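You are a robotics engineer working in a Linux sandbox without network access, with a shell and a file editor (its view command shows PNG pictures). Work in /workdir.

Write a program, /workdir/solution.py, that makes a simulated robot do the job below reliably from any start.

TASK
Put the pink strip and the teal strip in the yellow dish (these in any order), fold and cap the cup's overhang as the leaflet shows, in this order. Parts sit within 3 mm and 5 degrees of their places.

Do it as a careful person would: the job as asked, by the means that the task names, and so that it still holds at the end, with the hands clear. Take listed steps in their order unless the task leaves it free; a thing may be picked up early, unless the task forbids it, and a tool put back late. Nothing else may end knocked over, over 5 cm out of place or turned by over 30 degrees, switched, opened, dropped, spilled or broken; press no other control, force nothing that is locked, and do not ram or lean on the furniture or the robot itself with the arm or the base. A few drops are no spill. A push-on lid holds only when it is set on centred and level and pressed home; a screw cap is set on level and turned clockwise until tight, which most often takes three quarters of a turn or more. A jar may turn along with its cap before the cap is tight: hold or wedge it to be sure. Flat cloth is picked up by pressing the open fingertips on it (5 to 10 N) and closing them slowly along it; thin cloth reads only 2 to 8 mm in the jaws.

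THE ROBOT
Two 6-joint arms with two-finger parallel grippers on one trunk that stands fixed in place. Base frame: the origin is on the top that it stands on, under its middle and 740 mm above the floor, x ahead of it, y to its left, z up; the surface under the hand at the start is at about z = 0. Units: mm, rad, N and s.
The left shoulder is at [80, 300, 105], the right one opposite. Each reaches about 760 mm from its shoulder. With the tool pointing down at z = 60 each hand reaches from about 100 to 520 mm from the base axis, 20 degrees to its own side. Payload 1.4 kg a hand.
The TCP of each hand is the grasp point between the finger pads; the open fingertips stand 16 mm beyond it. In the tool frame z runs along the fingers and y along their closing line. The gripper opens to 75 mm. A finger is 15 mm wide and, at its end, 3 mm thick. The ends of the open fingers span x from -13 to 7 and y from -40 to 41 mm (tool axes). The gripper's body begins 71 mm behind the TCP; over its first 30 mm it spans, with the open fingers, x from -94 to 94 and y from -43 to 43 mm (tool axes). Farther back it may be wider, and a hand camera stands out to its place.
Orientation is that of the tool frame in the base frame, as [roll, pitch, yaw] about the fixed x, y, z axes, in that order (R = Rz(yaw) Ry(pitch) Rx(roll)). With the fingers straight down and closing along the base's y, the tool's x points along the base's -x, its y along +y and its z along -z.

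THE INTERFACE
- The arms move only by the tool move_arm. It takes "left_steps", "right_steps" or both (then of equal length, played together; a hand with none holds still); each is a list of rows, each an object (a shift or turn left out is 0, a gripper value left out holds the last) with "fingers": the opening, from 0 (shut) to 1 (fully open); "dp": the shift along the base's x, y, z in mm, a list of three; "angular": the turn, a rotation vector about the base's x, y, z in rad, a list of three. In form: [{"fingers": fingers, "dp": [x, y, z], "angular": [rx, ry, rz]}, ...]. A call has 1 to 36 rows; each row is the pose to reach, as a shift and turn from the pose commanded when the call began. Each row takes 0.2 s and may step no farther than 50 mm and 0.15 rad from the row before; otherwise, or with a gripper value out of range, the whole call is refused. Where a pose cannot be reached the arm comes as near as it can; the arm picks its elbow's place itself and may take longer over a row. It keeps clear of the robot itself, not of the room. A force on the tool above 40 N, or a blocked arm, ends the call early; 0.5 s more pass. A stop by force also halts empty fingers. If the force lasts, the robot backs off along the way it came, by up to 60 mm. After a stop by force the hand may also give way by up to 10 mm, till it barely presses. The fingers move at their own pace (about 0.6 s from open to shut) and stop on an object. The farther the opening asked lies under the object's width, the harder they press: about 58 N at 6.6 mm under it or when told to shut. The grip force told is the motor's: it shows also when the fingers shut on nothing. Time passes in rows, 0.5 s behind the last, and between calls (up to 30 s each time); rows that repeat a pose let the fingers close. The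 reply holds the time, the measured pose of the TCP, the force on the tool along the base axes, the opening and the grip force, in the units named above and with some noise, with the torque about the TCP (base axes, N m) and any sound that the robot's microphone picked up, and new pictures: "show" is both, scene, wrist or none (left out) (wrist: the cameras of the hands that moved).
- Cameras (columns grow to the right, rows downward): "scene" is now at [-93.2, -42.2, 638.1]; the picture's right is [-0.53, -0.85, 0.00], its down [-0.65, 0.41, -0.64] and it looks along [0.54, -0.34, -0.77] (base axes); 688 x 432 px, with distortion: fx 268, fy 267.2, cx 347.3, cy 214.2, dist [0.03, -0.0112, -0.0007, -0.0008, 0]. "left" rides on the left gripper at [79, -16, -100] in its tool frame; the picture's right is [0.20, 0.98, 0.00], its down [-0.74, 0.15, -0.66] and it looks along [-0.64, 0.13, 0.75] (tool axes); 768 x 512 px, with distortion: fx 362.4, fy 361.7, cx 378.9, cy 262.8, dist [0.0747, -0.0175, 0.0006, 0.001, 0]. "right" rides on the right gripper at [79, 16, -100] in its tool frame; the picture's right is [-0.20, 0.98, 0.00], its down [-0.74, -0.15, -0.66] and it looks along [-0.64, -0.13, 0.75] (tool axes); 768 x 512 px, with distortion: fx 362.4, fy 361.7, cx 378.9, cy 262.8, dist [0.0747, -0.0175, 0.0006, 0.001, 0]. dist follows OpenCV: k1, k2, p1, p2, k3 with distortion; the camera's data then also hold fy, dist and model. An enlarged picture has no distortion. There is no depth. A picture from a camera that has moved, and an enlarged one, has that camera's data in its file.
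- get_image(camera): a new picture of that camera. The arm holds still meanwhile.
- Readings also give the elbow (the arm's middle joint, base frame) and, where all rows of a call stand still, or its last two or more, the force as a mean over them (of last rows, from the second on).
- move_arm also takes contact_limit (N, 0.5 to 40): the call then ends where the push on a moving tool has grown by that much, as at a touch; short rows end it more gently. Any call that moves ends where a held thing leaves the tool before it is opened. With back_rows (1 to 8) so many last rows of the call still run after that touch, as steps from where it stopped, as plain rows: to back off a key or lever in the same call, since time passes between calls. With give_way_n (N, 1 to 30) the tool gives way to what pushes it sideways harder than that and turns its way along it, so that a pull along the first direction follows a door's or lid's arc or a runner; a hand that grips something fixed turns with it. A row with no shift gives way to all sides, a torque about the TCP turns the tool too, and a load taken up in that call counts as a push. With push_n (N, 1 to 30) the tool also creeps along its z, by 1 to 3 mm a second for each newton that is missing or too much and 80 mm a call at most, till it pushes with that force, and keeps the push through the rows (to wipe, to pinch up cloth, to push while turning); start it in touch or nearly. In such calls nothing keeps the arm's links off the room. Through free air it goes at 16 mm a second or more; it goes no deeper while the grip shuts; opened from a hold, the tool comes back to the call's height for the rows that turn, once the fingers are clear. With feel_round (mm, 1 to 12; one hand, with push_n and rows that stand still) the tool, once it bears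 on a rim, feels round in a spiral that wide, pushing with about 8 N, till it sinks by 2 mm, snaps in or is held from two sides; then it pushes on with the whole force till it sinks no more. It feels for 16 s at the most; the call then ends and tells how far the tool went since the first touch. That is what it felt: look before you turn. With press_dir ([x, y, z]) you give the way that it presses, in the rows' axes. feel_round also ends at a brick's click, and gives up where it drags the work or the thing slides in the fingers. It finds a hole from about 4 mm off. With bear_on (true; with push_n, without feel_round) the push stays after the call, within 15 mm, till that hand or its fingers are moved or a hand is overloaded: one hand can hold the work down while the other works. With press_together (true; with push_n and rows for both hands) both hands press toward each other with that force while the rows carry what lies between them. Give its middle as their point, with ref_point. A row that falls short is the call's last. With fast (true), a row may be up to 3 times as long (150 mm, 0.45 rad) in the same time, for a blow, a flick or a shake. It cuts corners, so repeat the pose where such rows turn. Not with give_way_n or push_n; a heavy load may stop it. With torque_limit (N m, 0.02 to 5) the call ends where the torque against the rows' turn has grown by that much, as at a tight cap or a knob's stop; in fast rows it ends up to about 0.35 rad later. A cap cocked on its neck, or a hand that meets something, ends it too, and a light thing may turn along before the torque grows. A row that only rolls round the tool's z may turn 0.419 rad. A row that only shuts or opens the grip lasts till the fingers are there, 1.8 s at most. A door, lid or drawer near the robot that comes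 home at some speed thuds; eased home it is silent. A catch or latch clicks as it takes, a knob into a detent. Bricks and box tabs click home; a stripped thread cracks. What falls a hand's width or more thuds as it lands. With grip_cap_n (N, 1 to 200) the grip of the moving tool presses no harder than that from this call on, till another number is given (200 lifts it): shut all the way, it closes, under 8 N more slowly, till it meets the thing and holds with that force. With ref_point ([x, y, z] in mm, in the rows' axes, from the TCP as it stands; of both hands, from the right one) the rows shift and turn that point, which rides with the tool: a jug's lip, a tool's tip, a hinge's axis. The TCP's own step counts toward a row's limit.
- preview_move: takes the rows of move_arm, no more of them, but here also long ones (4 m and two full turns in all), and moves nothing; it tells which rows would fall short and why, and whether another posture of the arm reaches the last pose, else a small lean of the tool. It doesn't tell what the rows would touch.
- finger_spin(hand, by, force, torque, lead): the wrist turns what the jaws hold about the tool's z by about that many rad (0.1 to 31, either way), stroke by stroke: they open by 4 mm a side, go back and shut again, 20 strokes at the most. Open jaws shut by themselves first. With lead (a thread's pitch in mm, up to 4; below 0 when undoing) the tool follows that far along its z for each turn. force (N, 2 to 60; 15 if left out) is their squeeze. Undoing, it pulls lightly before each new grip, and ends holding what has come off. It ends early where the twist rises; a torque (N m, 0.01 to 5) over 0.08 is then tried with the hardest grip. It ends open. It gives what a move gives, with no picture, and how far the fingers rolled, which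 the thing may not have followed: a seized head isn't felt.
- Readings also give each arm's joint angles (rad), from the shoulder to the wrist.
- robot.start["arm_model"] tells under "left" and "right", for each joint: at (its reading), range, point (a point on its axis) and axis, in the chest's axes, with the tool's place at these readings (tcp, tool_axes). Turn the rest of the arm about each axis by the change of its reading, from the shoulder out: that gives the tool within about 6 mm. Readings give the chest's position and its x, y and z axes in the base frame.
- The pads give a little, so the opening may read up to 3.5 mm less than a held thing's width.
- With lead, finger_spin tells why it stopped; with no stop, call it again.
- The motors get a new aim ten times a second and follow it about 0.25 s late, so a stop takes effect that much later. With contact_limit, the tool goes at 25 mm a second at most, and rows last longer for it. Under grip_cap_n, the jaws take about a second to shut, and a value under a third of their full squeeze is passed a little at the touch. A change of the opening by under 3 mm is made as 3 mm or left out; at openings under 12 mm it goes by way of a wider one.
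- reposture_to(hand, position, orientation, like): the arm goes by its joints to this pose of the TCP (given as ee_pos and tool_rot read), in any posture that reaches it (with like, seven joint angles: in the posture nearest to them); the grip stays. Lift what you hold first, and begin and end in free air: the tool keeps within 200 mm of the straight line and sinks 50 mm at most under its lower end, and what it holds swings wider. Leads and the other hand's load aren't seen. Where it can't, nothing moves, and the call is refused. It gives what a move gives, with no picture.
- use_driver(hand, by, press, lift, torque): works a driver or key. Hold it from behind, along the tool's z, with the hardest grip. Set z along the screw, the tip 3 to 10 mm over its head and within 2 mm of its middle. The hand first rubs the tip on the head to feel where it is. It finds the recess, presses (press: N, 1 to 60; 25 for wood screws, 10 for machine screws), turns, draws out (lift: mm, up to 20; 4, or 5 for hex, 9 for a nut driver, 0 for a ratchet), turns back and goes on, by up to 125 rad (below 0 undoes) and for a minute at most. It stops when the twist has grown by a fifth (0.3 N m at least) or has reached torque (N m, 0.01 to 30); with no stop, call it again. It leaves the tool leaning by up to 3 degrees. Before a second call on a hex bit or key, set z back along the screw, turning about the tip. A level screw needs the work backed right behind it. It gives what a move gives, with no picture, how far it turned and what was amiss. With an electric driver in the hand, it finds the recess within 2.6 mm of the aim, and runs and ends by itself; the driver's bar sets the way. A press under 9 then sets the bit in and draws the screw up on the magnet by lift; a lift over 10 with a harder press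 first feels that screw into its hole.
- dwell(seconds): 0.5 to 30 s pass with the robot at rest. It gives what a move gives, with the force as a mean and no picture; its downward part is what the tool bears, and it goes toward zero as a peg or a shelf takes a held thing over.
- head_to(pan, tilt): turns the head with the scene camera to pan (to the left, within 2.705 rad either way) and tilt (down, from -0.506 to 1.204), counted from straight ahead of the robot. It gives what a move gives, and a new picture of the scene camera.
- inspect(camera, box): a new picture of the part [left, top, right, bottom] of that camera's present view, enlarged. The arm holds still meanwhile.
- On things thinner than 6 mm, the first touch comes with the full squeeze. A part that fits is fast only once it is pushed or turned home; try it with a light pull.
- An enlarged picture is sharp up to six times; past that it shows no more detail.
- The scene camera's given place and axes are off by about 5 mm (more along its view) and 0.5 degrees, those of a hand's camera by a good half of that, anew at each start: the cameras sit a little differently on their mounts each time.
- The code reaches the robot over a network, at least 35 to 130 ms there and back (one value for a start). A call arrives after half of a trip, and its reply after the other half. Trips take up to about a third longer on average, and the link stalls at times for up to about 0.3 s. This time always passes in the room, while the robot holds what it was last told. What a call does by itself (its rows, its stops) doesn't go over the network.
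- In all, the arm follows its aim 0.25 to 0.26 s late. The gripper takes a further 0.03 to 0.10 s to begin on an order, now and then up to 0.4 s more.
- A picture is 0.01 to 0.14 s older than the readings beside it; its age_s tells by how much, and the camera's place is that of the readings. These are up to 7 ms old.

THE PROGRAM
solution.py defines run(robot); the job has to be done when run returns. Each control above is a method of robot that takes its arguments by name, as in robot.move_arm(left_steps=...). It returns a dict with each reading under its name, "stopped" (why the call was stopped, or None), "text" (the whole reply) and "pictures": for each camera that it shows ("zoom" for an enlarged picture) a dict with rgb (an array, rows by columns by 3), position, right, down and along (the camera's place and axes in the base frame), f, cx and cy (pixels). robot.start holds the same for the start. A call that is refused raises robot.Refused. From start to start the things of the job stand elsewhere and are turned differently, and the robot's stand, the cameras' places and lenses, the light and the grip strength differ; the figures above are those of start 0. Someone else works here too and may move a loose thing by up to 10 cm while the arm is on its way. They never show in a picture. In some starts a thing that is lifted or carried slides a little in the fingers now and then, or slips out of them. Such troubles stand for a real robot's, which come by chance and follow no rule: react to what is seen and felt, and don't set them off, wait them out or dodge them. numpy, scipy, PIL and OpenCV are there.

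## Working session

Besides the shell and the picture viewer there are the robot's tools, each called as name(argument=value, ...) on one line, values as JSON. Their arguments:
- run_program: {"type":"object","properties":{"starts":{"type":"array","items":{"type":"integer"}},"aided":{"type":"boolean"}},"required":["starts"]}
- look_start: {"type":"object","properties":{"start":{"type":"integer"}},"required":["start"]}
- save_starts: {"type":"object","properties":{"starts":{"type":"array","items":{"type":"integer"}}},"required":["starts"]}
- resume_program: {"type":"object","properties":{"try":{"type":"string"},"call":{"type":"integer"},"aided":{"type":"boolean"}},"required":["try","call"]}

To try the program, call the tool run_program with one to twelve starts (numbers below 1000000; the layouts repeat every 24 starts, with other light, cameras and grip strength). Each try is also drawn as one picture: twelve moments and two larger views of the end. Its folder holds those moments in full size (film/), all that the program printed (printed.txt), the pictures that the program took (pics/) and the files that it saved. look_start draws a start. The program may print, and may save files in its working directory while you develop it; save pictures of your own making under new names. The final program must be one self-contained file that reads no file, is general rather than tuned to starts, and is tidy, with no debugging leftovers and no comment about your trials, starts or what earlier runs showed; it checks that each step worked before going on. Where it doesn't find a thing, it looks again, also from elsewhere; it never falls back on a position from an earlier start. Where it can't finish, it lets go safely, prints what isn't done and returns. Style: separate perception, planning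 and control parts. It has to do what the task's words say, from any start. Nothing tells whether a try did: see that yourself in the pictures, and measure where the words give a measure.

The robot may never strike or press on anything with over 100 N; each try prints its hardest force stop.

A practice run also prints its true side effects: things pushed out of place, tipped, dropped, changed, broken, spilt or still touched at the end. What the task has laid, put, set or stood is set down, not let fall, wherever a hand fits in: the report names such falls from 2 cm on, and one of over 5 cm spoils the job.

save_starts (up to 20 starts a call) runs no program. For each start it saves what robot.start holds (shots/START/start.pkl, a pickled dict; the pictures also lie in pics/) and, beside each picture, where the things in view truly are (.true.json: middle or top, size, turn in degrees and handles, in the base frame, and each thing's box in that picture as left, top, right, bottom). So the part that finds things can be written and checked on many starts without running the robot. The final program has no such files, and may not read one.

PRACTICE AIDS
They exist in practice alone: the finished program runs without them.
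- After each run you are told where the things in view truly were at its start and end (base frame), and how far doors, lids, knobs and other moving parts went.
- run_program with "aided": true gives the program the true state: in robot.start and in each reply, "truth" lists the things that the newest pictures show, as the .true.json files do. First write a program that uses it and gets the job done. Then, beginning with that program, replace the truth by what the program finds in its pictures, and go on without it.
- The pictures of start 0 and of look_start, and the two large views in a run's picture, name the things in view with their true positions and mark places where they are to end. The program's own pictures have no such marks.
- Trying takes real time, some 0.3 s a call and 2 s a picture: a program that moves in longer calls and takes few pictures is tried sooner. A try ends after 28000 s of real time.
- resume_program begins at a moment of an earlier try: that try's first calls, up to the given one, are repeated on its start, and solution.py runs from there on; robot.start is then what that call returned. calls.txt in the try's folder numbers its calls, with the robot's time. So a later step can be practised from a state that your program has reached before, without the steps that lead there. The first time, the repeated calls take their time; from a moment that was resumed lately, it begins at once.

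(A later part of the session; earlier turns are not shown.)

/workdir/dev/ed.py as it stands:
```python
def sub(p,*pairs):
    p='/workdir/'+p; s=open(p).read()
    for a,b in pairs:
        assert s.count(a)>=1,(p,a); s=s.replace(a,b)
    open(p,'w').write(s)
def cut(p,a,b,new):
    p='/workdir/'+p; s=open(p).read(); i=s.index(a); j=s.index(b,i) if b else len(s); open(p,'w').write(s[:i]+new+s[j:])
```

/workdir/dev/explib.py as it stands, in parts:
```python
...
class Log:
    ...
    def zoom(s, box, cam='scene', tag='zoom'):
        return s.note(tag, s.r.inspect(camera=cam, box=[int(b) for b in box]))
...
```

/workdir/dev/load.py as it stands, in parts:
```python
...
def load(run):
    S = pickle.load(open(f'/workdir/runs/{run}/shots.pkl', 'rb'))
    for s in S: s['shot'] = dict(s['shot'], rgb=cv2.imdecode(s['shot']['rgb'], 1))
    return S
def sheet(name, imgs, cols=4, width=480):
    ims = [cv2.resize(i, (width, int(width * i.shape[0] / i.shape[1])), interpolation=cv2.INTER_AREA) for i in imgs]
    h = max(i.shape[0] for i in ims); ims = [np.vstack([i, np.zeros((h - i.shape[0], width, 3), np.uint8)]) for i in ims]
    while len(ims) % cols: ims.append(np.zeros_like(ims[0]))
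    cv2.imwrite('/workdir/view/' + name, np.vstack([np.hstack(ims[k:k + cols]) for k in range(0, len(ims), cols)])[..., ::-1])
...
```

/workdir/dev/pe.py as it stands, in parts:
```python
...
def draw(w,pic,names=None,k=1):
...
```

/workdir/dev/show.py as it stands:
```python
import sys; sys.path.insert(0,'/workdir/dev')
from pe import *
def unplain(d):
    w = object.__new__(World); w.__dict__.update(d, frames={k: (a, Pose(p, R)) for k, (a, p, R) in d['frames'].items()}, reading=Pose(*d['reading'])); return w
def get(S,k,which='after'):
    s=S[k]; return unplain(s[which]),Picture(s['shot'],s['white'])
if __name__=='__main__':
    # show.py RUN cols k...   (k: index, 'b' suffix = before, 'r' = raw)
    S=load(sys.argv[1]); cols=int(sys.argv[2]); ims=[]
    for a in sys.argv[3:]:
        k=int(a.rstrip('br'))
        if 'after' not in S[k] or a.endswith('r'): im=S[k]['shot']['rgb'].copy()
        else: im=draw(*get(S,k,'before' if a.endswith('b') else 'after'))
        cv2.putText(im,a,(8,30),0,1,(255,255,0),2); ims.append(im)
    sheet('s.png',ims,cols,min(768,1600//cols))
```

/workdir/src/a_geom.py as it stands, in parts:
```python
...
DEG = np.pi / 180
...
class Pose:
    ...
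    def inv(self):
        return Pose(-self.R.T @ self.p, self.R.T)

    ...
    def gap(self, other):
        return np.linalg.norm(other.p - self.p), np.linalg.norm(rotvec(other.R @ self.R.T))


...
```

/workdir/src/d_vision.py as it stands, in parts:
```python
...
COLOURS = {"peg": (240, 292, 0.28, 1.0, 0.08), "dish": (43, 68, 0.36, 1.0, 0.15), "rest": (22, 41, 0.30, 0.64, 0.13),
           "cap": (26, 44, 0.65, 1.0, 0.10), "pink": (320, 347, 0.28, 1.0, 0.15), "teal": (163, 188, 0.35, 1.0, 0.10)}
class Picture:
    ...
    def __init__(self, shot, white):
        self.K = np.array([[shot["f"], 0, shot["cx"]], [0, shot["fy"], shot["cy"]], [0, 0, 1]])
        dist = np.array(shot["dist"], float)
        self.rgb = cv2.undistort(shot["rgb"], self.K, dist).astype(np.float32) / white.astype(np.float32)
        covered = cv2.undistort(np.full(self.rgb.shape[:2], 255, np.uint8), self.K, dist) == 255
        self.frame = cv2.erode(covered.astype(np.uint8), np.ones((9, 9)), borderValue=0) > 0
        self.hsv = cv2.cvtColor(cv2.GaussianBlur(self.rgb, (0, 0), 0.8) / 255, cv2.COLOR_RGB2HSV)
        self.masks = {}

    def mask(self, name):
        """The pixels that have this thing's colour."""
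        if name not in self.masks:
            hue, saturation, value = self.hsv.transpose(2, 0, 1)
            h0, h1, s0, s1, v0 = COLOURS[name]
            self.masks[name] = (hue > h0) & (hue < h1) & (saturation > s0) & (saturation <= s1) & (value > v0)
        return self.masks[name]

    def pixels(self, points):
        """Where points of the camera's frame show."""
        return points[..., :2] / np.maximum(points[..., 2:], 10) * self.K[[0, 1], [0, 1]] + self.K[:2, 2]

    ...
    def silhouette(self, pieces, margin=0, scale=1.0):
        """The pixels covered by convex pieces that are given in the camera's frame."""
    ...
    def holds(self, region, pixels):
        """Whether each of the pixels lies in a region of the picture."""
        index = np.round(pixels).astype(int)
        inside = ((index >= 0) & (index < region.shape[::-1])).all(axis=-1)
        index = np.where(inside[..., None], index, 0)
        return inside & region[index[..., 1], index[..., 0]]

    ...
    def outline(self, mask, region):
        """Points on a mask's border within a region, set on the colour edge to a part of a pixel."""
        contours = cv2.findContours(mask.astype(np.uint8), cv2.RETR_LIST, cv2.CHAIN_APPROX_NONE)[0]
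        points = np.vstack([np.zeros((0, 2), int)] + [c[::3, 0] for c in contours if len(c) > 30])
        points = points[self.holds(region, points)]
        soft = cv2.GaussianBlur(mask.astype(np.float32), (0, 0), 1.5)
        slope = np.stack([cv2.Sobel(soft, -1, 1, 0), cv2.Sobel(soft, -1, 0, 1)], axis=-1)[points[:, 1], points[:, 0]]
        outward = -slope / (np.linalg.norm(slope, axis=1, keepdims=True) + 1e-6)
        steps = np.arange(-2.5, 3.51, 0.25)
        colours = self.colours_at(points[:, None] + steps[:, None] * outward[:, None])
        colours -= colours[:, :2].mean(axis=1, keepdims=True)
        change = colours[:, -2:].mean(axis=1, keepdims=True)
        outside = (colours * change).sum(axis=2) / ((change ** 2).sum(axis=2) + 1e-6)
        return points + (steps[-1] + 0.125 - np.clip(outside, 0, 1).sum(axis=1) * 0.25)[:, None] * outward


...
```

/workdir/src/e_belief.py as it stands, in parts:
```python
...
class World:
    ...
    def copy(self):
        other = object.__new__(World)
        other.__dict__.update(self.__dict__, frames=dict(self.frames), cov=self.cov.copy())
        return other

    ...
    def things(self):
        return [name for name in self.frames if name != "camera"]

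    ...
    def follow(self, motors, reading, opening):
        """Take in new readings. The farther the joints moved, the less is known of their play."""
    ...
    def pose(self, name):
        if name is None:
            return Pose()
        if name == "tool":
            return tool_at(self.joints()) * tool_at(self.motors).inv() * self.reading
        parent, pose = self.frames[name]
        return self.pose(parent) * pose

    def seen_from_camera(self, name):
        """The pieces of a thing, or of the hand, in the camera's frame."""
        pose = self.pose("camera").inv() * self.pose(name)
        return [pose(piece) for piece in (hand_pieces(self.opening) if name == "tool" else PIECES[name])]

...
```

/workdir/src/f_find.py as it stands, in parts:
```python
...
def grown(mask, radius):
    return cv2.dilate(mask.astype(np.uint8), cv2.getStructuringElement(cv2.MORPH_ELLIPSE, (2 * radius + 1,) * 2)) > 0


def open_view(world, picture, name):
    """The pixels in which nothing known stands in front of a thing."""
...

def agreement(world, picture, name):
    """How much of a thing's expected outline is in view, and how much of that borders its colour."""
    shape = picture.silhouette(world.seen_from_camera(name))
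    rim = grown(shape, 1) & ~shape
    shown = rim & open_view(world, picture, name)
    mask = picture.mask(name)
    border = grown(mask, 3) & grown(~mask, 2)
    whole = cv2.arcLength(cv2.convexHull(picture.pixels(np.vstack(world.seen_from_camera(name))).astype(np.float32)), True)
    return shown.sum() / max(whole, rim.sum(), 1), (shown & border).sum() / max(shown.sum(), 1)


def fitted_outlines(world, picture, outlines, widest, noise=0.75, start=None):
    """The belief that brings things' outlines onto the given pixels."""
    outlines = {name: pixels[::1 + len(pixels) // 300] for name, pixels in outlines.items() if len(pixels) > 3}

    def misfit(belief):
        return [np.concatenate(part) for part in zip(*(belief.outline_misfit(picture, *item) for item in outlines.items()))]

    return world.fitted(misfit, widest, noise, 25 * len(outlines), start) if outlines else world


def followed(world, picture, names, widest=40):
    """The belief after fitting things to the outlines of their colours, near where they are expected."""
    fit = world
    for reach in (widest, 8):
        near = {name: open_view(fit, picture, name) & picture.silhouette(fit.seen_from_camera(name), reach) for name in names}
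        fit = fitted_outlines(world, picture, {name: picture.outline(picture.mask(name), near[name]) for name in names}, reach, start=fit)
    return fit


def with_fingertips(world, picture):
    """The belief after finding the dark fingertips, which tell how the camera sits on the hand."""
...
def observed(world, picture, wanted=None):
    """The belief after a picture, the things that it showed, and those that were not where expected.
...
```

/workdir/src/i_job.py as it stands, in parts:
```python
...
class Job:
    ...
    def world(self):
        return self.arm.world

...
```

```bash
cd /workdir && cat > dev/zoom.py <<'EOF'
import sys; sys.path.insert(0,'/workdir/dev')
from show import *
# zoom.py RUN name cols k...   draws the thing (green), its colour outline (cyan dots)
S=load(sys.argv[1]); name=sys.argv[2]; ims=[]
for a in sys.argv[4:]:
    w,pic=get(S,int(a.rstrip('b')),'before' if a.endswith('b') else 'after'); px=pic.pixels(np.vstack(w.seen_from_camera(name))); c=(px.min(0)+px.max(0))/2; r=max((px.max(0)-px.min(0))*[.65,1.0]); r=min(r,380)
    out=pic.outline(pic.mask(name),open_view(w,pic,name)) if name in COLOURS else []
    pic.rgb=255*(pic.rgb/255)**.7; im=draw(w,pic,[name],3)
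    for p in out: cv2.circle(im,tuple(((p+.5)*3).astype(int)),2,(0,255,255),-1)
    M=np.array([[400/(3*r),0,400-c[0]*400/r],[0,400/(3*r),260-c[1]*400/r]]); im=cv2.warpAffine(im,M,(800,520),flags=cv2.INTER_AREA); cv2.putText(im,a,(8,30),0,1,(255,255,0),2); ims.append(im)
cols=int(sys.argv[3]); sheet('s.png',ims,cols,min(800,1600//cols))
EOF
python3 dev/zoom.py 021_start0 cap 2 10 11 12 13
```

```text
(no output)
```

View /workdir/view/s.png

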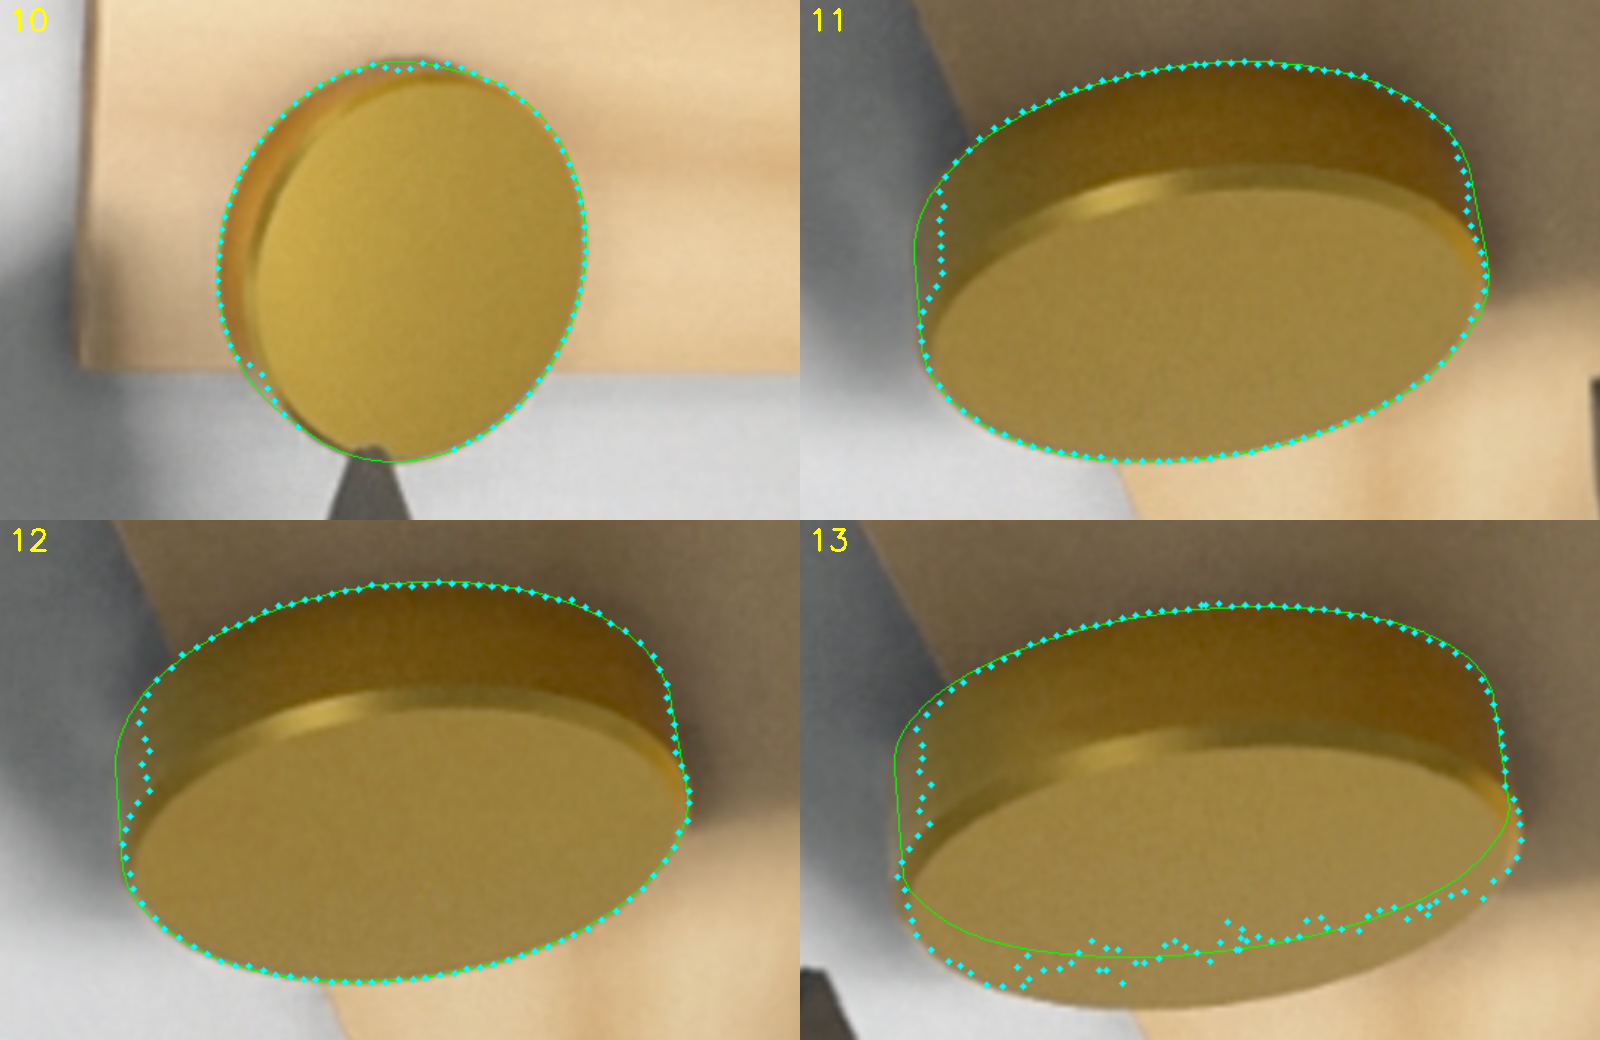

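```bash
cd /workdir && python3 - <<'EOF'
import sys; sys.path.insert(0,'/workdir/dev')
from ed import *
sub('src/d_vision.py',('''        self.masks = {}
''','''        self.masks = {}
        shades = cv2.GaussianBlur(np.sqrt(self.rgb), (0, 0), 1)
        self.edges = np.linalg.norm(np.concatenate(np.gradient(shades, axis=(0, 1)), axis=-1), axis=-1) > 0.17
'''),('''        """Points on a mask's border within a region, set on the colour edge to a part of a pixel."""''','''        """Points where a mask's border runs along an edge within a region, set on that edge to a part of a pixel."""'''),
('''        return points + (steps[-1] + 0.125 - np.clip(outside, 0, 1).sum(axis=1) * 0.25)[:, None] * outward
''','''        points = points + (steps[-1] + 0.125 - np.clip(outside, 0, 1).sum(axis=1) * 0.25)[:, None] * outward
        return points[self.holds(self.edges, points) & (np.linalg.norm(change[:, 0], axis=1) > 9)]
'''))
cut('src/f_find.py','def agreement','def fitted_outlines','''def agreement(world, picture, name):
    """How much of a thing's expected outline is in view, and how well edges and colour bear it out."""
    shape, region = picture.silhouette(world.seen_from_camera(name)), open_view(world, picture, name)
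    rim = grown(shape, 1) & ~shape
    mask = picture.mask(name)
    border = grown(mask, 3) & grown(~mask, 2) | grown(picture.edges, 1)
    whole = cv2.arcLength(cv2.convexHull(picture.pixels(np.vstack(world.seen_from_camera(name))).astype(np.float32)), True)
    outlined = (rim & region & border).sum() / max((rim & region).sum(), 1)
    coloured = (shape & region & grown(mask, 1)).sum() / max((shape & region).sum(), 1)
    return (rim & region).sum() / max(whole, rim.sum(), 1), min(outlined, coloured * (3 if name == "cap" else 1.3))


''')
sub('src/f_find.py',('''near[name]) for name in names}, reach, start=fit)
''','''near[name]) for name in names}, reach, start=fit)
    for _ in range(2 * (names == ["cap"])):  # bare metal loses its colour towards its outline
        edges = picture.outline(picture.silhouette(fit.seen_from_camera("cap")), open_view(fit, picture, "cap"))
        fit = fitted_outlines(world, picture, {"cap": edges}, 4, 0.6, fit)
'''))
EOF
cat > dev/redo.py <<'EOF'
"""redo.py RUN [k0 k1]: replays the logged pictures through the present perception, from the logged belief at k0"""
import sys; sys.path.insert(0,'/workdir/dev')
from show import *
def redo(run,k0=None,k1=None,quiet=False):
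    S=load(run); ks=[k for k in range(len(S)) if 'before' in S[k] and (k0 is None or k0<=k<=k1)]; w=None; res={}
    for k in ks:
        b,pic=get(S,k,'before')
        if w is None or set(b.frames)-set(w.frames) or any(b.frames[n][0]!=w.frames[n][0] for n in b.frames) or set(w.frames)-set(b.frames)&{'pink','teal'}: w=b
        else: w.follow(b.motors,b.reading,b.opening)
        w0=w; w,seen,missed=observed(w,pic); o=''
        for n in w.things():
            sh,ag=agreement(w,pic,n) if n!='cup' else (1,1)
            if n in seen or n in missed:
                d,t=(w0.pose('tool').inv()*w0.pose(n)).gap(w.pose('tool').inv()*w.pose(n)) if n in w0.frames else (-1,0)
                o+=' %s%s(%.1f,%.1f|%d,%d)'%('!'*(n in missed),n,d,t/DEG,sh*100,ag*100)
                if n=='cap': o+='z%.1f t%.1f'%(w.pose(n).p[2],np.arccos(w.pose(n).R[2,2])/DEG)
        if not quiet: print(k,o)
        res[k]=(w.copy(),pic,seen,missed)
    return S,res
if __name__=='__main__': redo(sys.argv[1],*map(int,sys.argv[2:]))
EOF
python3 dev/redo.py 021_start0 9 13; python3 dev/redo.py 017_start0 | cut -c1-200;  (for r in 25 27 29 32; do python3 dev/replay.py 015_start$r q | cut -c1-150; done > /tmp/a.txt & for r in 41 42 45 47; do python3 dev/replay.py 015_start$r q| cut -c1-150; done > /tmp/b.txt; wait; cat /tmp/a.txt /tmp/b.txt | sed 's/| dq.*//')
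```

```text
9  dish(1.2,0.1|60,100) cap(0.9,0.1|93,100)z6.3 t0.6 cup(0.8,0.1|100,100)
10  dish(3.6,0.4|16,100) cap(2.9,0.5|79,100)z6.5 t0.5
11  dish(3.2,0.8|31,98) cap(3.9,0.6|93,100)z6.0 t0.5
12  dish(1.0,0.2|31,98) cap(0.7,0.2|93,100)z5.9 t0.5
13  dish(1.7,0.1|22,94) cap(1.6,0.2|94,100)z5.9 t0.5
0 
1  dish(-1.0,0.0|86,100) cap(-1.0,0.0|95,100)z8.4 t2.4
2  dish(0.8,2.2|68,100) peg(-1.0,0.0|94,100) rest(-1.0,0.0|38,100) pink(-1.0,0.0|52,100) teal(-1.0,0.0|68,100)
3  peg(0.8,0.7|65,100) rest(2.9,0.9|50,100) pink(2.2,1.2|30,100) teal(1.5,1.3|43,78)
4  dish(7.5,0.8|75,100) cap(5.5,1.5|62,100)z8.6 t0.8 peg(5.7,0.9|42,100)
5  dish(3.6,0.8|38,100) peg(2.0,0.9|88,100) rest(1.9,0.8|62,96) pink(2.1,0.5|78,100) !teal(1.8,0.7|55,63)
6  dish(1.7,0.4|49,100) peg(2.0,0.4|86,100) rest(2.3,0.4|54,100) cup(1.8,0.2|100,100) pink(1.9,0.2|100,100) teal(1.7,0.3|95,100)
7  dish(1.5,0.1|51,100) peg(1.1,0.1|86,100) rest(0.7,0.2|52,100) cup(0.6,0.1|100,100) pink(0.5,0.1|100,100) teal(0.7,0.1|95,100)
8  dish(2.9,0.3|43,100) peg(1.7,0.3|85,100) rest(0.5,0.3|54,100) cup(0.6,0.3|100,100) pink(0.3,0.3|100,99) teal(0.9,0.3|83,100)
9  dish(2.1,0.2|51,100) peg(1.5,0.2|86,100) rest(0.8,0.2|42,100) cup(0.8,0.2|100,100) pink(0.2,2.4|79,100) teal(0.9,0.2|64,100)
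10  dish(2.6,0.3|34,90) pink(0.2,1.5|79,100)
11  dish(2.1,0.5|54,95)
12  dish(1.4,0.4|24,100)
13  dish(0.8,0.2|39,100) peg(0.4,0.2|89,100) rest(0.9,0.2|63,99) cup(0.9,0.2|100,100) !teal(0.6,0.2|62,42)
14  dish(0.9,0.3|59,100) peg(0.5,0.3|20,100) cup(1.1,0.3|100,100) teal(0.8,0.5|74,89)
15  dish(1.3,0.2|58,100) peg(0.9,0.2|22,100) cup(0.4,0.2|100,100) teal(0.4,0.3|72,87)
16  dish(0.6,0.1|52,100) peg(0.6,0.1|18,100) cup(0.4,0.1|100,100) teal(0.4,0.3|74,85)
17  dish(0.6,0.1|53,100) peg(0.5,0.0|35,100) cup(0.4,0.0|100,100) teal(0.3,0.5|65,89)
18  dish(3.8,0.5|16,95) teal(0.2,0.6|65,93)
19  dish(2.2,0.6|38,94) !teal(0.0,0.1|65,0)
20  !cap(0.0,0.0|49,95)z6.9 t0.7
21  dish(1.0,0.3|92,100) cap(3.1,0.9|18,100)z8.7 t0.3 peg(0.8,0.3|27,100) rest(1.0,0.3|61,99) cup(0.8,0.4|100,100)
22  rest(1.7,0.3|39,100) cup(1.7,0.2|100,100)
23  rest(0.4,0.1|39,100) cup(0.4,0.1|100,100)
24  rest(1.3,0.2|36,100) cup(1.2,0.2|100,100)
25  rest(0.2,0.2|14,100) cup(1.0,1.0|100,100)
0 0.7s cap  |  cap [ 2. -6.] z-0.2 t1/0 
1 0.4s cap dish  |  dish [-1. -2.]+0 cap [ 1. -1.] z-0.7 t1/0 
2 1.1s cap dish peg  |  peg [-1. -2.] dish [-5. -0.]+0 cap [-3.  1.] z+0.5 t1/0 
9 1.6s cap dish peg pink rest teal  |  rest [ 2. -3.]-0 peg [ 1. -3.] dish [ 0. -2.]-0 cap [-1. -2.] z+0.7 t1/0 
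11 0.8s cup pink rest teal  |  rest [ 3. -2.]-0 peg [ 2. -3.] dish [ 1. -3.]-0 cap [-0. -2.] z+0.7 t1/0 
1 0.4s cap dish  |  dish [ 14. -18.]-5 cap [ -3. -22.] z+0.5 t1/0 
2 1.3s cap dish peg  |  peg [11.  1.] dish [13. -2.]-1 cap [12. -4.] z-2.1 t3/0 
8 1.3s dish peg pink rest teal  |  rest [7. 3.]+0 peg [9. 5.] dish [11. 10.]+0 cap [12.  8.] z-0.7 t1/0 
11 1.2s cup pink rest teal  |  rest [11.  3.]+0 peg [10.  4.] dish [13.  8.]+0 cap [14.  6.] z-0.7 t1/0 
0 0.6s cap  |  cap [-1. -2.] z-0.1 t0/0 
1 0.5s cap dish  |  dish [-3.  8.]+1 cap [-4.  6.] z+1.9 t1/0 
2 1.5s cap dish peg pink rest teal  |  rest [ 0. -0.]-0 peg [ 1. -1.] dish [ 1. -2.]-0 cap [-1. -1.] z+1.3 t1/0 
11 1.6s cup pink rest teal  |  rest [-1. -1.]+0 peg [-2. -0.] dish [-2. -0.]+0 cap [-2.  0.] z+0.7 t1/0 
1 0.5s cap dish peg  |  peg [-0.  1.] dish [1. 1.]-0 cap [ 1. -1.] z-0.8 t0/0 
2 1.4s cap dish peg pink rest teal  |  rest [-0.  2.]-1 peg [ 1. -1.] dish [ 2. -3.]-0 cap [ 3. -4.] z-1.6 t1/0 
7 0.8s cup dish peg pink rest MISSED {'teal'} |  rest [-3.  3.]-0 peg [-3.  4.] dish [-2.  6.]+0 cap [-0.  5.] z-0.9 t0/0 
11 1.5s cup pink rest teal  |  rest [-4.  2.]+1 peg [-5.  4.] dish [-5.  8.]+1 cap [-1.  8.] z-0.9 t0/0 
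1 0.3s dish  |  dish [-4.  4.]-2 
2 0.6s dish peg  |  peg [-10.   8.] dish [-10.  10.]+0 
3 0.3s cap dish  |  peg [-11.   9.] dish [-11.  11.]+1 cap [-14.  10.] z+1.0 t8/14 
6 0.3s dish peg MISSED {'cap'} |  peg [-8.  9.] dish [-10.  12.]+1 cap [ 4. 11.] z+4.8 t8/14 
7 1.1s dish peg pink rest teal MISSED {'cap'} |  rest [-9.  4.]+1 peg [-8.  8.] dish [-10.  11.]+1 cap [ 4. 10.] z+4.7 t8/14 
9 1.5s cup peg pink rest teal MISSED {'cap'} |  rest [-8.  4.]+1 peg [-8.  8.] dish [-9. 11.]+1 cap [ 4. 10.] z+4.6 t8/14 
10 1.3s cup pink rest teal  |  rest [-8.  4.]+1 peg [-7.  8.] dish [-9. 11.]+1 cap [ 4. 10.] z+4.6 t8/14 
0 0.5s cap  |  cap [-1.  1.] z+2.4 t11/10 
2 2.0s cap dish peg pink rest teal  |  rest [ 8. -2.]-1 peg [ 9. -4.] dish [ 9. -6.]+1 cap [ 5. -3.] z+1.7 t10/10 
11 2.5s cup dish peg pink rest teal  |  rest [ 9. -1.]-1 peg [10. -4.] dish [10. -6.]-0 cap [ 9. -3.] z-1.1 t11/10 
1 0.4s cap dish  |  dish [2. 9.]-1 cap [-4.  8.] z+1.6 t1/0 
2 1.1s cap dish peg pink rest teal  |  rest [3. 6.]-1 peg [4. 3.] dish [5. 2.]-1 cap [3. 2.] z-0.5 t1/0 
11 1.2s cap cup pink rest teal  |  rest [-1.  4.]-0 peg [-2.  4.] dish [-3.  6.]-0 cap [-1.  5.] z-1.5 t1/0 
1 0.4s cap dish  |  dish [-1.  9.]-1 cap [-6.  7.] z+0.5 t4/0 
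2 0.4s cap dish peg  |  peg [3. 3.] dish [3. 3.]-1 cap [3. 1.] z-1.1 t5/0 
8 1.4s cap dish peg pink rest teal  |  rest [-0.  5.]+0 peg [-1.  5.] dish [0. 8.]-0 cap [1. 7.] z-0.4 t2/0 
11 1.5s cup pink rest teal  |  rest [-2.  4.]+0 peg [-1.  4.] dish [-1.  7.]+0 cap [0. 7.] z-0.4 t1/0 
```

```bash
cd /workdir && ls && wc -l src/*.py dev/*.py exp/j*.py && cat build.sh && cat exp/j4.py
```

```text
__pycache__
build.sh
dev
exp
pics
runs
shots
solution.py
src
start0
view
   122 src/a_geom.py
    99 src/b_kin.py
    84 src/c_shapes.py
   104 src/d_vision.py
   164 src/e_belief.py
   292 src/f_find.py
   248 src/g_plan.py
   108 src/h_control.py
   200 src/i_job.py
    19 dev/armfit.py
    48 dev/armfit2.py
    36 dev/bundle0.py
     7 dev/ed.py
    67 dev/explib.py
    26 dev/fake.py
    29 dev/fingerfit.py
    72 dev/hooks.py
    21 dev/layouts.py
    12 dev/load.py
    96 dev/p0.py
    19 dev/pe.py
    20 dev/redo.py
    23 dev/replay.py
    76 dev/shapefit.py
    14 dev/shapeview.py
    12 dev/sheet.py
    15 dev/show.py
    15 dev/v0.py
    11 dev/zoom.py
    10 exp/j1.py
     6 exp/j2.py
    14 exp/j3.py
    16 exp/j4.py
  2105 total
#!/bin/bash
# usage: build.sh [exp/x.py [runs/NNN_startS/state_TAG.pkl]]   (no argument: the final program)
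cd /workdir
if [ -z "$1" ]; then cat src/*.py > solution.py; else cat src/*.py dev/hooks.py $1 > solution.py
python3 - "$2" >> solution.py <<'PY'
import sys,base64,zlib,pickle
if sys.argv[1]:
    b=open(sys.argv[1],'rb').read(); print('STATE =',base64.b64encode(zlib.compress(b))); print('resume at call',pickle.loads(b)['n'],file=sys.stderr)
else: print('STATE = None')
PY
fi
python3 -m py_compile solution.py
@guarded
def run(robot):
    job = begin(robot, STATE); arm = job.arm
    job.fold_tabs(); checkpoint(job, 'tabs')
    if not job.pick_cap(): return
    checkpoint(job, 'cap')
    w = lambda: job.world
    turn = turn_at_peg(Space(w(), 60), w().frames['cap'][1], CAP_WAY); say('turn', turn)
    def at(h):
        p = over_peg(w(), w().frames['cap'][1], turn, h); return p.shifted((w().pose('cup')((0, 0, CUP_HALF)) - w().pose('peg').p) * [1, 1, 0])
    job.go(at(FOOT_HEIGHT + 25)); job.look(); arm.settle(at(FOOT_HEIGHT + 8), step=4); job.look(); checkpoint(job, 'over')
    for h in (3, 0, -3, -6, -9, -12, -16, -20, -25, -30):
        arm.slide([at(FOOT_HEIGHT + h)], step=3); job.look(); c = w().pose('cup').inv() * w().pose('cap')
        say('CAP', h, c.p - CUP_HALF * UP, 'tilt', c.R[:2, 2] / DEG, 'F', np.round(arm.reply['right_contact_force']), TRUTH['gold foot cap']['centre'], TRUTH['gold foot cap']['tilt'], TRUTH['slim cup']['centre'], 'click' * arm.reply['text'].count('click'))
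        if 'click' in arm.reply['text']: break
    arm.slide([arm.tool]); arm.grip(75); job.world.rehang('cap', 'cup', spread(1, 2)); job.back_off(50); job.look()
```

```bash
cd /workdir && cat src/i_job.py src/h_control.py
```

```text
# ================================================================ the job

SEARCH_SPOTS = ((450, 20), (230, 25), (680, 10), (700, 22), (330, 15), (580, 0), (200, 50), (520, 30), (760, 5))  # range, bearing
TRIES = 4


class Job:
    def __init__(self, robot):
        self.arm = Arm(robot)
        self.white = white_of(robot.start["pictures"]["right"], self.world.pose("camera"))
        self.picture = Picture(robot.start["pictures"]["right"], self.white)

    @property
    def world(self):
        return self.arm.world

    # ---- looking

    def look(self, wanted=None):
        """Take a picture into the belief, and tell the things that it showed."""
        self.picture = Picture(self.arm.shoot(), self.white)
        self.arm.world, seen, _ = observed(self.world, self.picture, wanted)
        return seen

    def go(self, pose, opening=None):
        """Travel to a pose, setting the fingers on the way."""
        for _ in range(3):
            if self.arm.travel(pose, Space(self.world, max(self.world.opening, opening or 0)), opening):
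                return True
        return False

    def view(self, target, distance, wanted=None):
        """Look at a point from about this distance."""
        for pose in itertools.islice(Space(self.world, self.world.opening).viewpoints(target, distance), 3):
            if self.go(pose):
                return self.look(wanted)
        return set()

    def search(self, name):
        """Look over the table till a thing shows."""
        spots = [ARM_BASE + reach * heading(angle * DEG) for reach, angle in SEARCH_SPOTS]
        if name in self.world.frames:
            spots.insert(0, self.world.pose(name).p)
        if not any(name in self.view(spot, distance, name) for distance in (440, 330) for spot in spots):
            raise GiveUp(f"the {name} is nowhere to be seen")

    def examine(self, name, distance):
        """Make sure from nearby where a thing is."""
        for attempt in range(TRIES):
            middle = self.world.pose(name)(np.vstack(PIECES[name]).mean(axis=0))
            if name in self.view(middle, distance + 25 * attempt, name):
                return
            self.search(name)
        raise GiveUp(f"the {name} cannot be made out from nearby")

    def survey(self):
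        """Find how the camera sits on the hand, rise straight up, and find the things."""
        self.arm.world = observed(with_fingertips(self.world, self.picture), self.picture)[0]
        start, space = self.arm.tool, Space(self.world, FULL_OPENING)
        for height in np.linspace(start.p[2], 290, 4)[1:]:
            poses = [Pose([*start.p[:2], height], tool_axes(0, lean)) for lean in degrees(0, 80, 5)]
            self.arm.slide([next(pose for pose in poses if space.joints(pose) is not None)], step=25)
        self.picture = Picture(self.arm.shoot(), self.white)
        self.arm.world = observed(with_fingertips(self.world, self.picture), self.picture)[0]
        self.arm.grip(STRIP_OPENING)
        for reach, angle in SEARCH_SPOTS[:3]:
            self.view(ARM_BASE + reach * heading(angle * DEG), 440)
        for name in STANDS_AT:
            if name not in self.world.frames:
                self.search(name)

    # ---- taking things

    def reach(self, name, grasp, opening, standoffs):
        """Bring the open fingers to a grasp (in a thing's frame), looking again at each standoff on the way in."""
        def goal(standoff):
            return backed(self.world.pose(name) * grasp, standoff)

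        if not self.go(goal(standoffs[0]), opening):
            return False
        for standoff in (*standoffs, 0):
            expected = goal(0)
            if not self.look() & {name, *self.world.chain(name)[1:2]} or expected.gap(goal(0))[0] > 20:
                break
            if not self.arm.settle(goal(standoff), 3 if standoff else 1.5, step=6):
                break
        else:
            return True
        self.back_off(standoffs[0])
        return False

    def back_off(self, distance):
        self.arm.slide([backed(self.arm.tool, distance)]) or self.arm.slide([self.arm.tool.shifted(distance * UP)])

    # ---- the strips

    def pick_strip(self, name):
        self.examine("rest", 270)
        grasp = next(strip_holds(Space(self.world, STRIP_OPENING), name), None)
        if grasp is None or not self.reach(name, grasp, STRIP_OPENING, (35, 14)):
            return False
        self.arm.grip(0)
        self.world.rehang(name, "tool", spread((1.5, 0.5, 1.5), (3, 5, 3)))
        self.arm.slide([self.arm.tool.shifted(30 * UP)], step=8)
        self.look()
        return True

    def lay_strip(self, name):
        for _ in range(TRIES):
            place = strip_place(Space(self.world, 14), name)
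            if place is None:
                raise GiveUp("the dish is out of reach")
            if not self.go(raised(place, 45)):
                continue
            expected = self.world.pose("dish")
            if "dish" not in self.look("dish"):
                self.examine("dish", 330)
            elif expected.gap(self.world.pose("dish"))[0] < 25:
                place = strip_place(Space(self.world, 14), name, place)
                if place and self.arm.slide([raised(place, 40)]) and self.arm.settle(place, 3, step=6):
                    self.look()
                    self.arm.grip(14)
                    self.world.forget(name)
                    self.arm.slide([raised(place, 70)])
                    self.look()
                    return

    def move_strip(self, name):
        for _ in range(TRIES):
            if self.pick_strip(name):
                self.lay_strip(name)
                return
        raise GiveUp(f"the {name} strip could not be taken")

    # ---- the cup

    def pick_cup(self):
        self.examine("rest", 270)
        grasp = next(cup_holds(Space(self.world, FULL_OPENING)), None)
        if grasp is None or not self.reach("cup", grasp, FULL_OPENING, (55, 25)):
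            return False
        self.arm.grip(0)
        away = 5 * self.world.pose("cup").R[:, 2]
        self.world.rehang("cup", "tool", spread(1.5, 1.5))
        self.arm.slide([self.arm.tool.shifted(35 * UP + away)], step=8)
        self.look()
        return True

    def put_cup(self):
        space = Space(self.world, self.world.opening)
        turn = turn_at_peg(space, self.world.frames["cup"][1], CUP_WAY)

        def at(height):
            return over_peg(self.world, self.world.frames["cup"][1], turn, height)

        self.go(next(peg_views(space, turn)))
        self.look("peg")
        self.go(at(CUP_WAY[0]))
        self.look()
        self.arm.settle(at(CUP_WAY[0]))
        self.arm.slide([at(height) for height in CUP_WAY[1:]], contact_limit=10)
        self.look()
        cup = self.world.pose("cup")
        if cup.p[2] > CUP_ON_PEG + 10:
            return False
        self.arm.grip(FULL_OPENING)
        seat = Pose(self.world.pose("peg").p + CUP_ON_PEG * UP, turn_onto(cup.R[:, 2], UP) @ cup.R)
        self.world.place("cup", "peg", self.world.pose("peg").inv() * seat, spread((1.2, 1.2, 0.2), (0.6, 0.6, 2)))
        self.back_off(70)
        self.look()
        return True

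    # ---- the tabs

    def fold_tabs(self):
        axes = folding_axes(Space(self.world, 0))
        self.go(tab_stroke(self.world.pose("cup"), 0, axes)[-1].shifted(15 * UP), 0)
        for k in (0, 2, 4, 6, 1, 3, 5, 7):
            def stroke():
                return tab_stroke(self.world.pose("cup"), TAB_ANGLES[k], axes)

            self.arm.slide(stroke()[:1])
            self.look()
            self.arm.slide(stroke(), step=4)
        self.look()

    # ---- the cap

    def pick_cap(self):
        self.examine("cap", 240)
        grasp = next(cap_holds(Space(self.world, 72), 72), None)
        if grasp is None or not self.reach("cap", grasp, 72, (40, 18)):
            return False
        self.arm.grip(0, grip_cap_n=25)
        self.world.rehang("cap", "tool", spread(1.5, (3, 3, 0)))
        self.arm.slide([raised(self.arm.tool, 40)], step=8)
        self.look()
        return True


# ================================================================ control

class GiveUp(Exception):
    """The job cannot go on."""


def reading_of(reply):
    return Pose(reply["right_ee_pos"], Rotation.from_euler("xyz", reply["right_tool_rot"]).as_matrix())


class Arm:
    """The right arm and its camera. Poses given to it are true poses, as far as the world is known."""

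    def __init__(self, robot):
        self.robot = robot
        shot = robot.start["pictures"]["right"]
        self.aim = reading_of(robot.start)  # the pose last commanded
        self.lead = Pose()  # from the reading to the command, in free air
        axes = Rotation.from_matrix(np.array([shot["right"], shot["down"], shot["along"]]).T).as_matrix()
        self.world = World(self.aim.inv() * Pose(shot["position"], axes))
        self.clicks = 0
        self.take(robot.start)

    def take(self, reply):
        self.reply = reply
        self.clicks += reply["text"].count("click")
        motors = np.array(reply["right_joint angles"])[[0, 1, 3, 4, 5, 6]]
        self.world.follow(motors, reading_of(reply), reply["right_gripper_width"])

    @property
    def tool(self):
        return self.world.pose("tool")

    def command_for(self, q):
        pose = tool_at(q - self.world.error(q))
        return Pose(pose.p + self.lead.p, self.lead.R @ pose.R)

    def play(self, commands, opening=None, step=30.0, **options):
        """Run through commanded poses. False if the arm was stopped on the way."""
        poses = [self.aim]
        for command in commands:
            begin = poses[-1]
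            shift, turn = begin.gap(command)
            ends = [joints_for(pose) for pose in (begin, command)]
            swing = 0 if any(q is None for q in ends) else np.abs(ends[1] - ends[0]).max()
            count = 1 + int(max(shift / step, turn / 0.12, swing / 0.13))
            poses += [begin.towards(command, (k + 1) / count) for k in range(count)]
        for first in range(1, len(poses), 36):
            part = poses[first:first + 36]
            rows = [{"dp": (pose.p - self.aim.p).tolist(), "angular": rotvec(pose.R @ self.aim.R.T).tolist()} for pose in part]
            if opening is not None:
                rows[0]["fingers"] = opening / FULL_OPENING
            self.take(self.robot.move_arm(right_steps=rows, **options))
            if self.reply["stopped"] or "out of reach" in self.reply["text"]:
                self.aim, self.lead = self.world.reading, Pose()
                return False
            self.aim = part[-1]
        return True

    def note_lead(self):
        """Learn how far from their command the soft joints come to rest. Small changes are mostly chance."""
        reading = self.world.reading
        lead = Pose(self.aim.p - reading.p, self.aim.R @ reading.R.T)
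        change = self.lead.gap(lead)[0]
        self.lead = self.lead.towards(lead, change ** 2 / (change ** 2 + 2.5 ** 2))

    def slide(self, poses, opening=None, step=12.0, **options):
        """Go straight from pose to pose."""
        joints = [joints_for(pose) for pose in poses]
        return all(q is not None for q in joints) and self.play([self.command_for(q) for q in joints + joints[-1:]], opening, step, **options)

    def settle(self, pose, within=2.0, **options):
        """Go straight to a pose in free air, and make up for it where the arm comes to rest beside it."""
        for _ in range(4):
            if not self.slide([pose], **options):
                return False
            self.note_lead()
            if self.tool.gap(pose)[0] < within:
                return True
        return self.tool.gap(pose)[0] < within + 3

    def travel(self, pose, space, opening=None):
        """Go to a pose on a clear route."""
        goal = space.joints(pose)
        route = None if goal is None else space.route(goal)
        if route is None:
            return False
        commands = []
        for a, b in zip(route, route[1:]):
            shift, turn = tool_at(a).gap(tool_at(b))
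            count = 1 + int(max(shift / 22, turn / 0.09, np.abs(b - a).max() / 0.08))
            shares = np.arange(1, count + 3) / (count + 2)
            eased = (shares + np.sin(shares * np.pi / 2) ** 2) / 2
            commands += [self.command_for(a + t * (b - a)) for t in eased]
        arrived = self.play(commands + commands[-1:], opening, step=45)
        if arrived:
            self.note_lead()
        return arrived

    def grip(self, opening, **options):
        """Set the fingers and tell the gap that they come to."""
        self.play([self.aim] * 4, opening, **options)
        return self.world.opening

    def shoot(self):
        return self.robot.get_image(camera="right")["pictures"]["right"]
```

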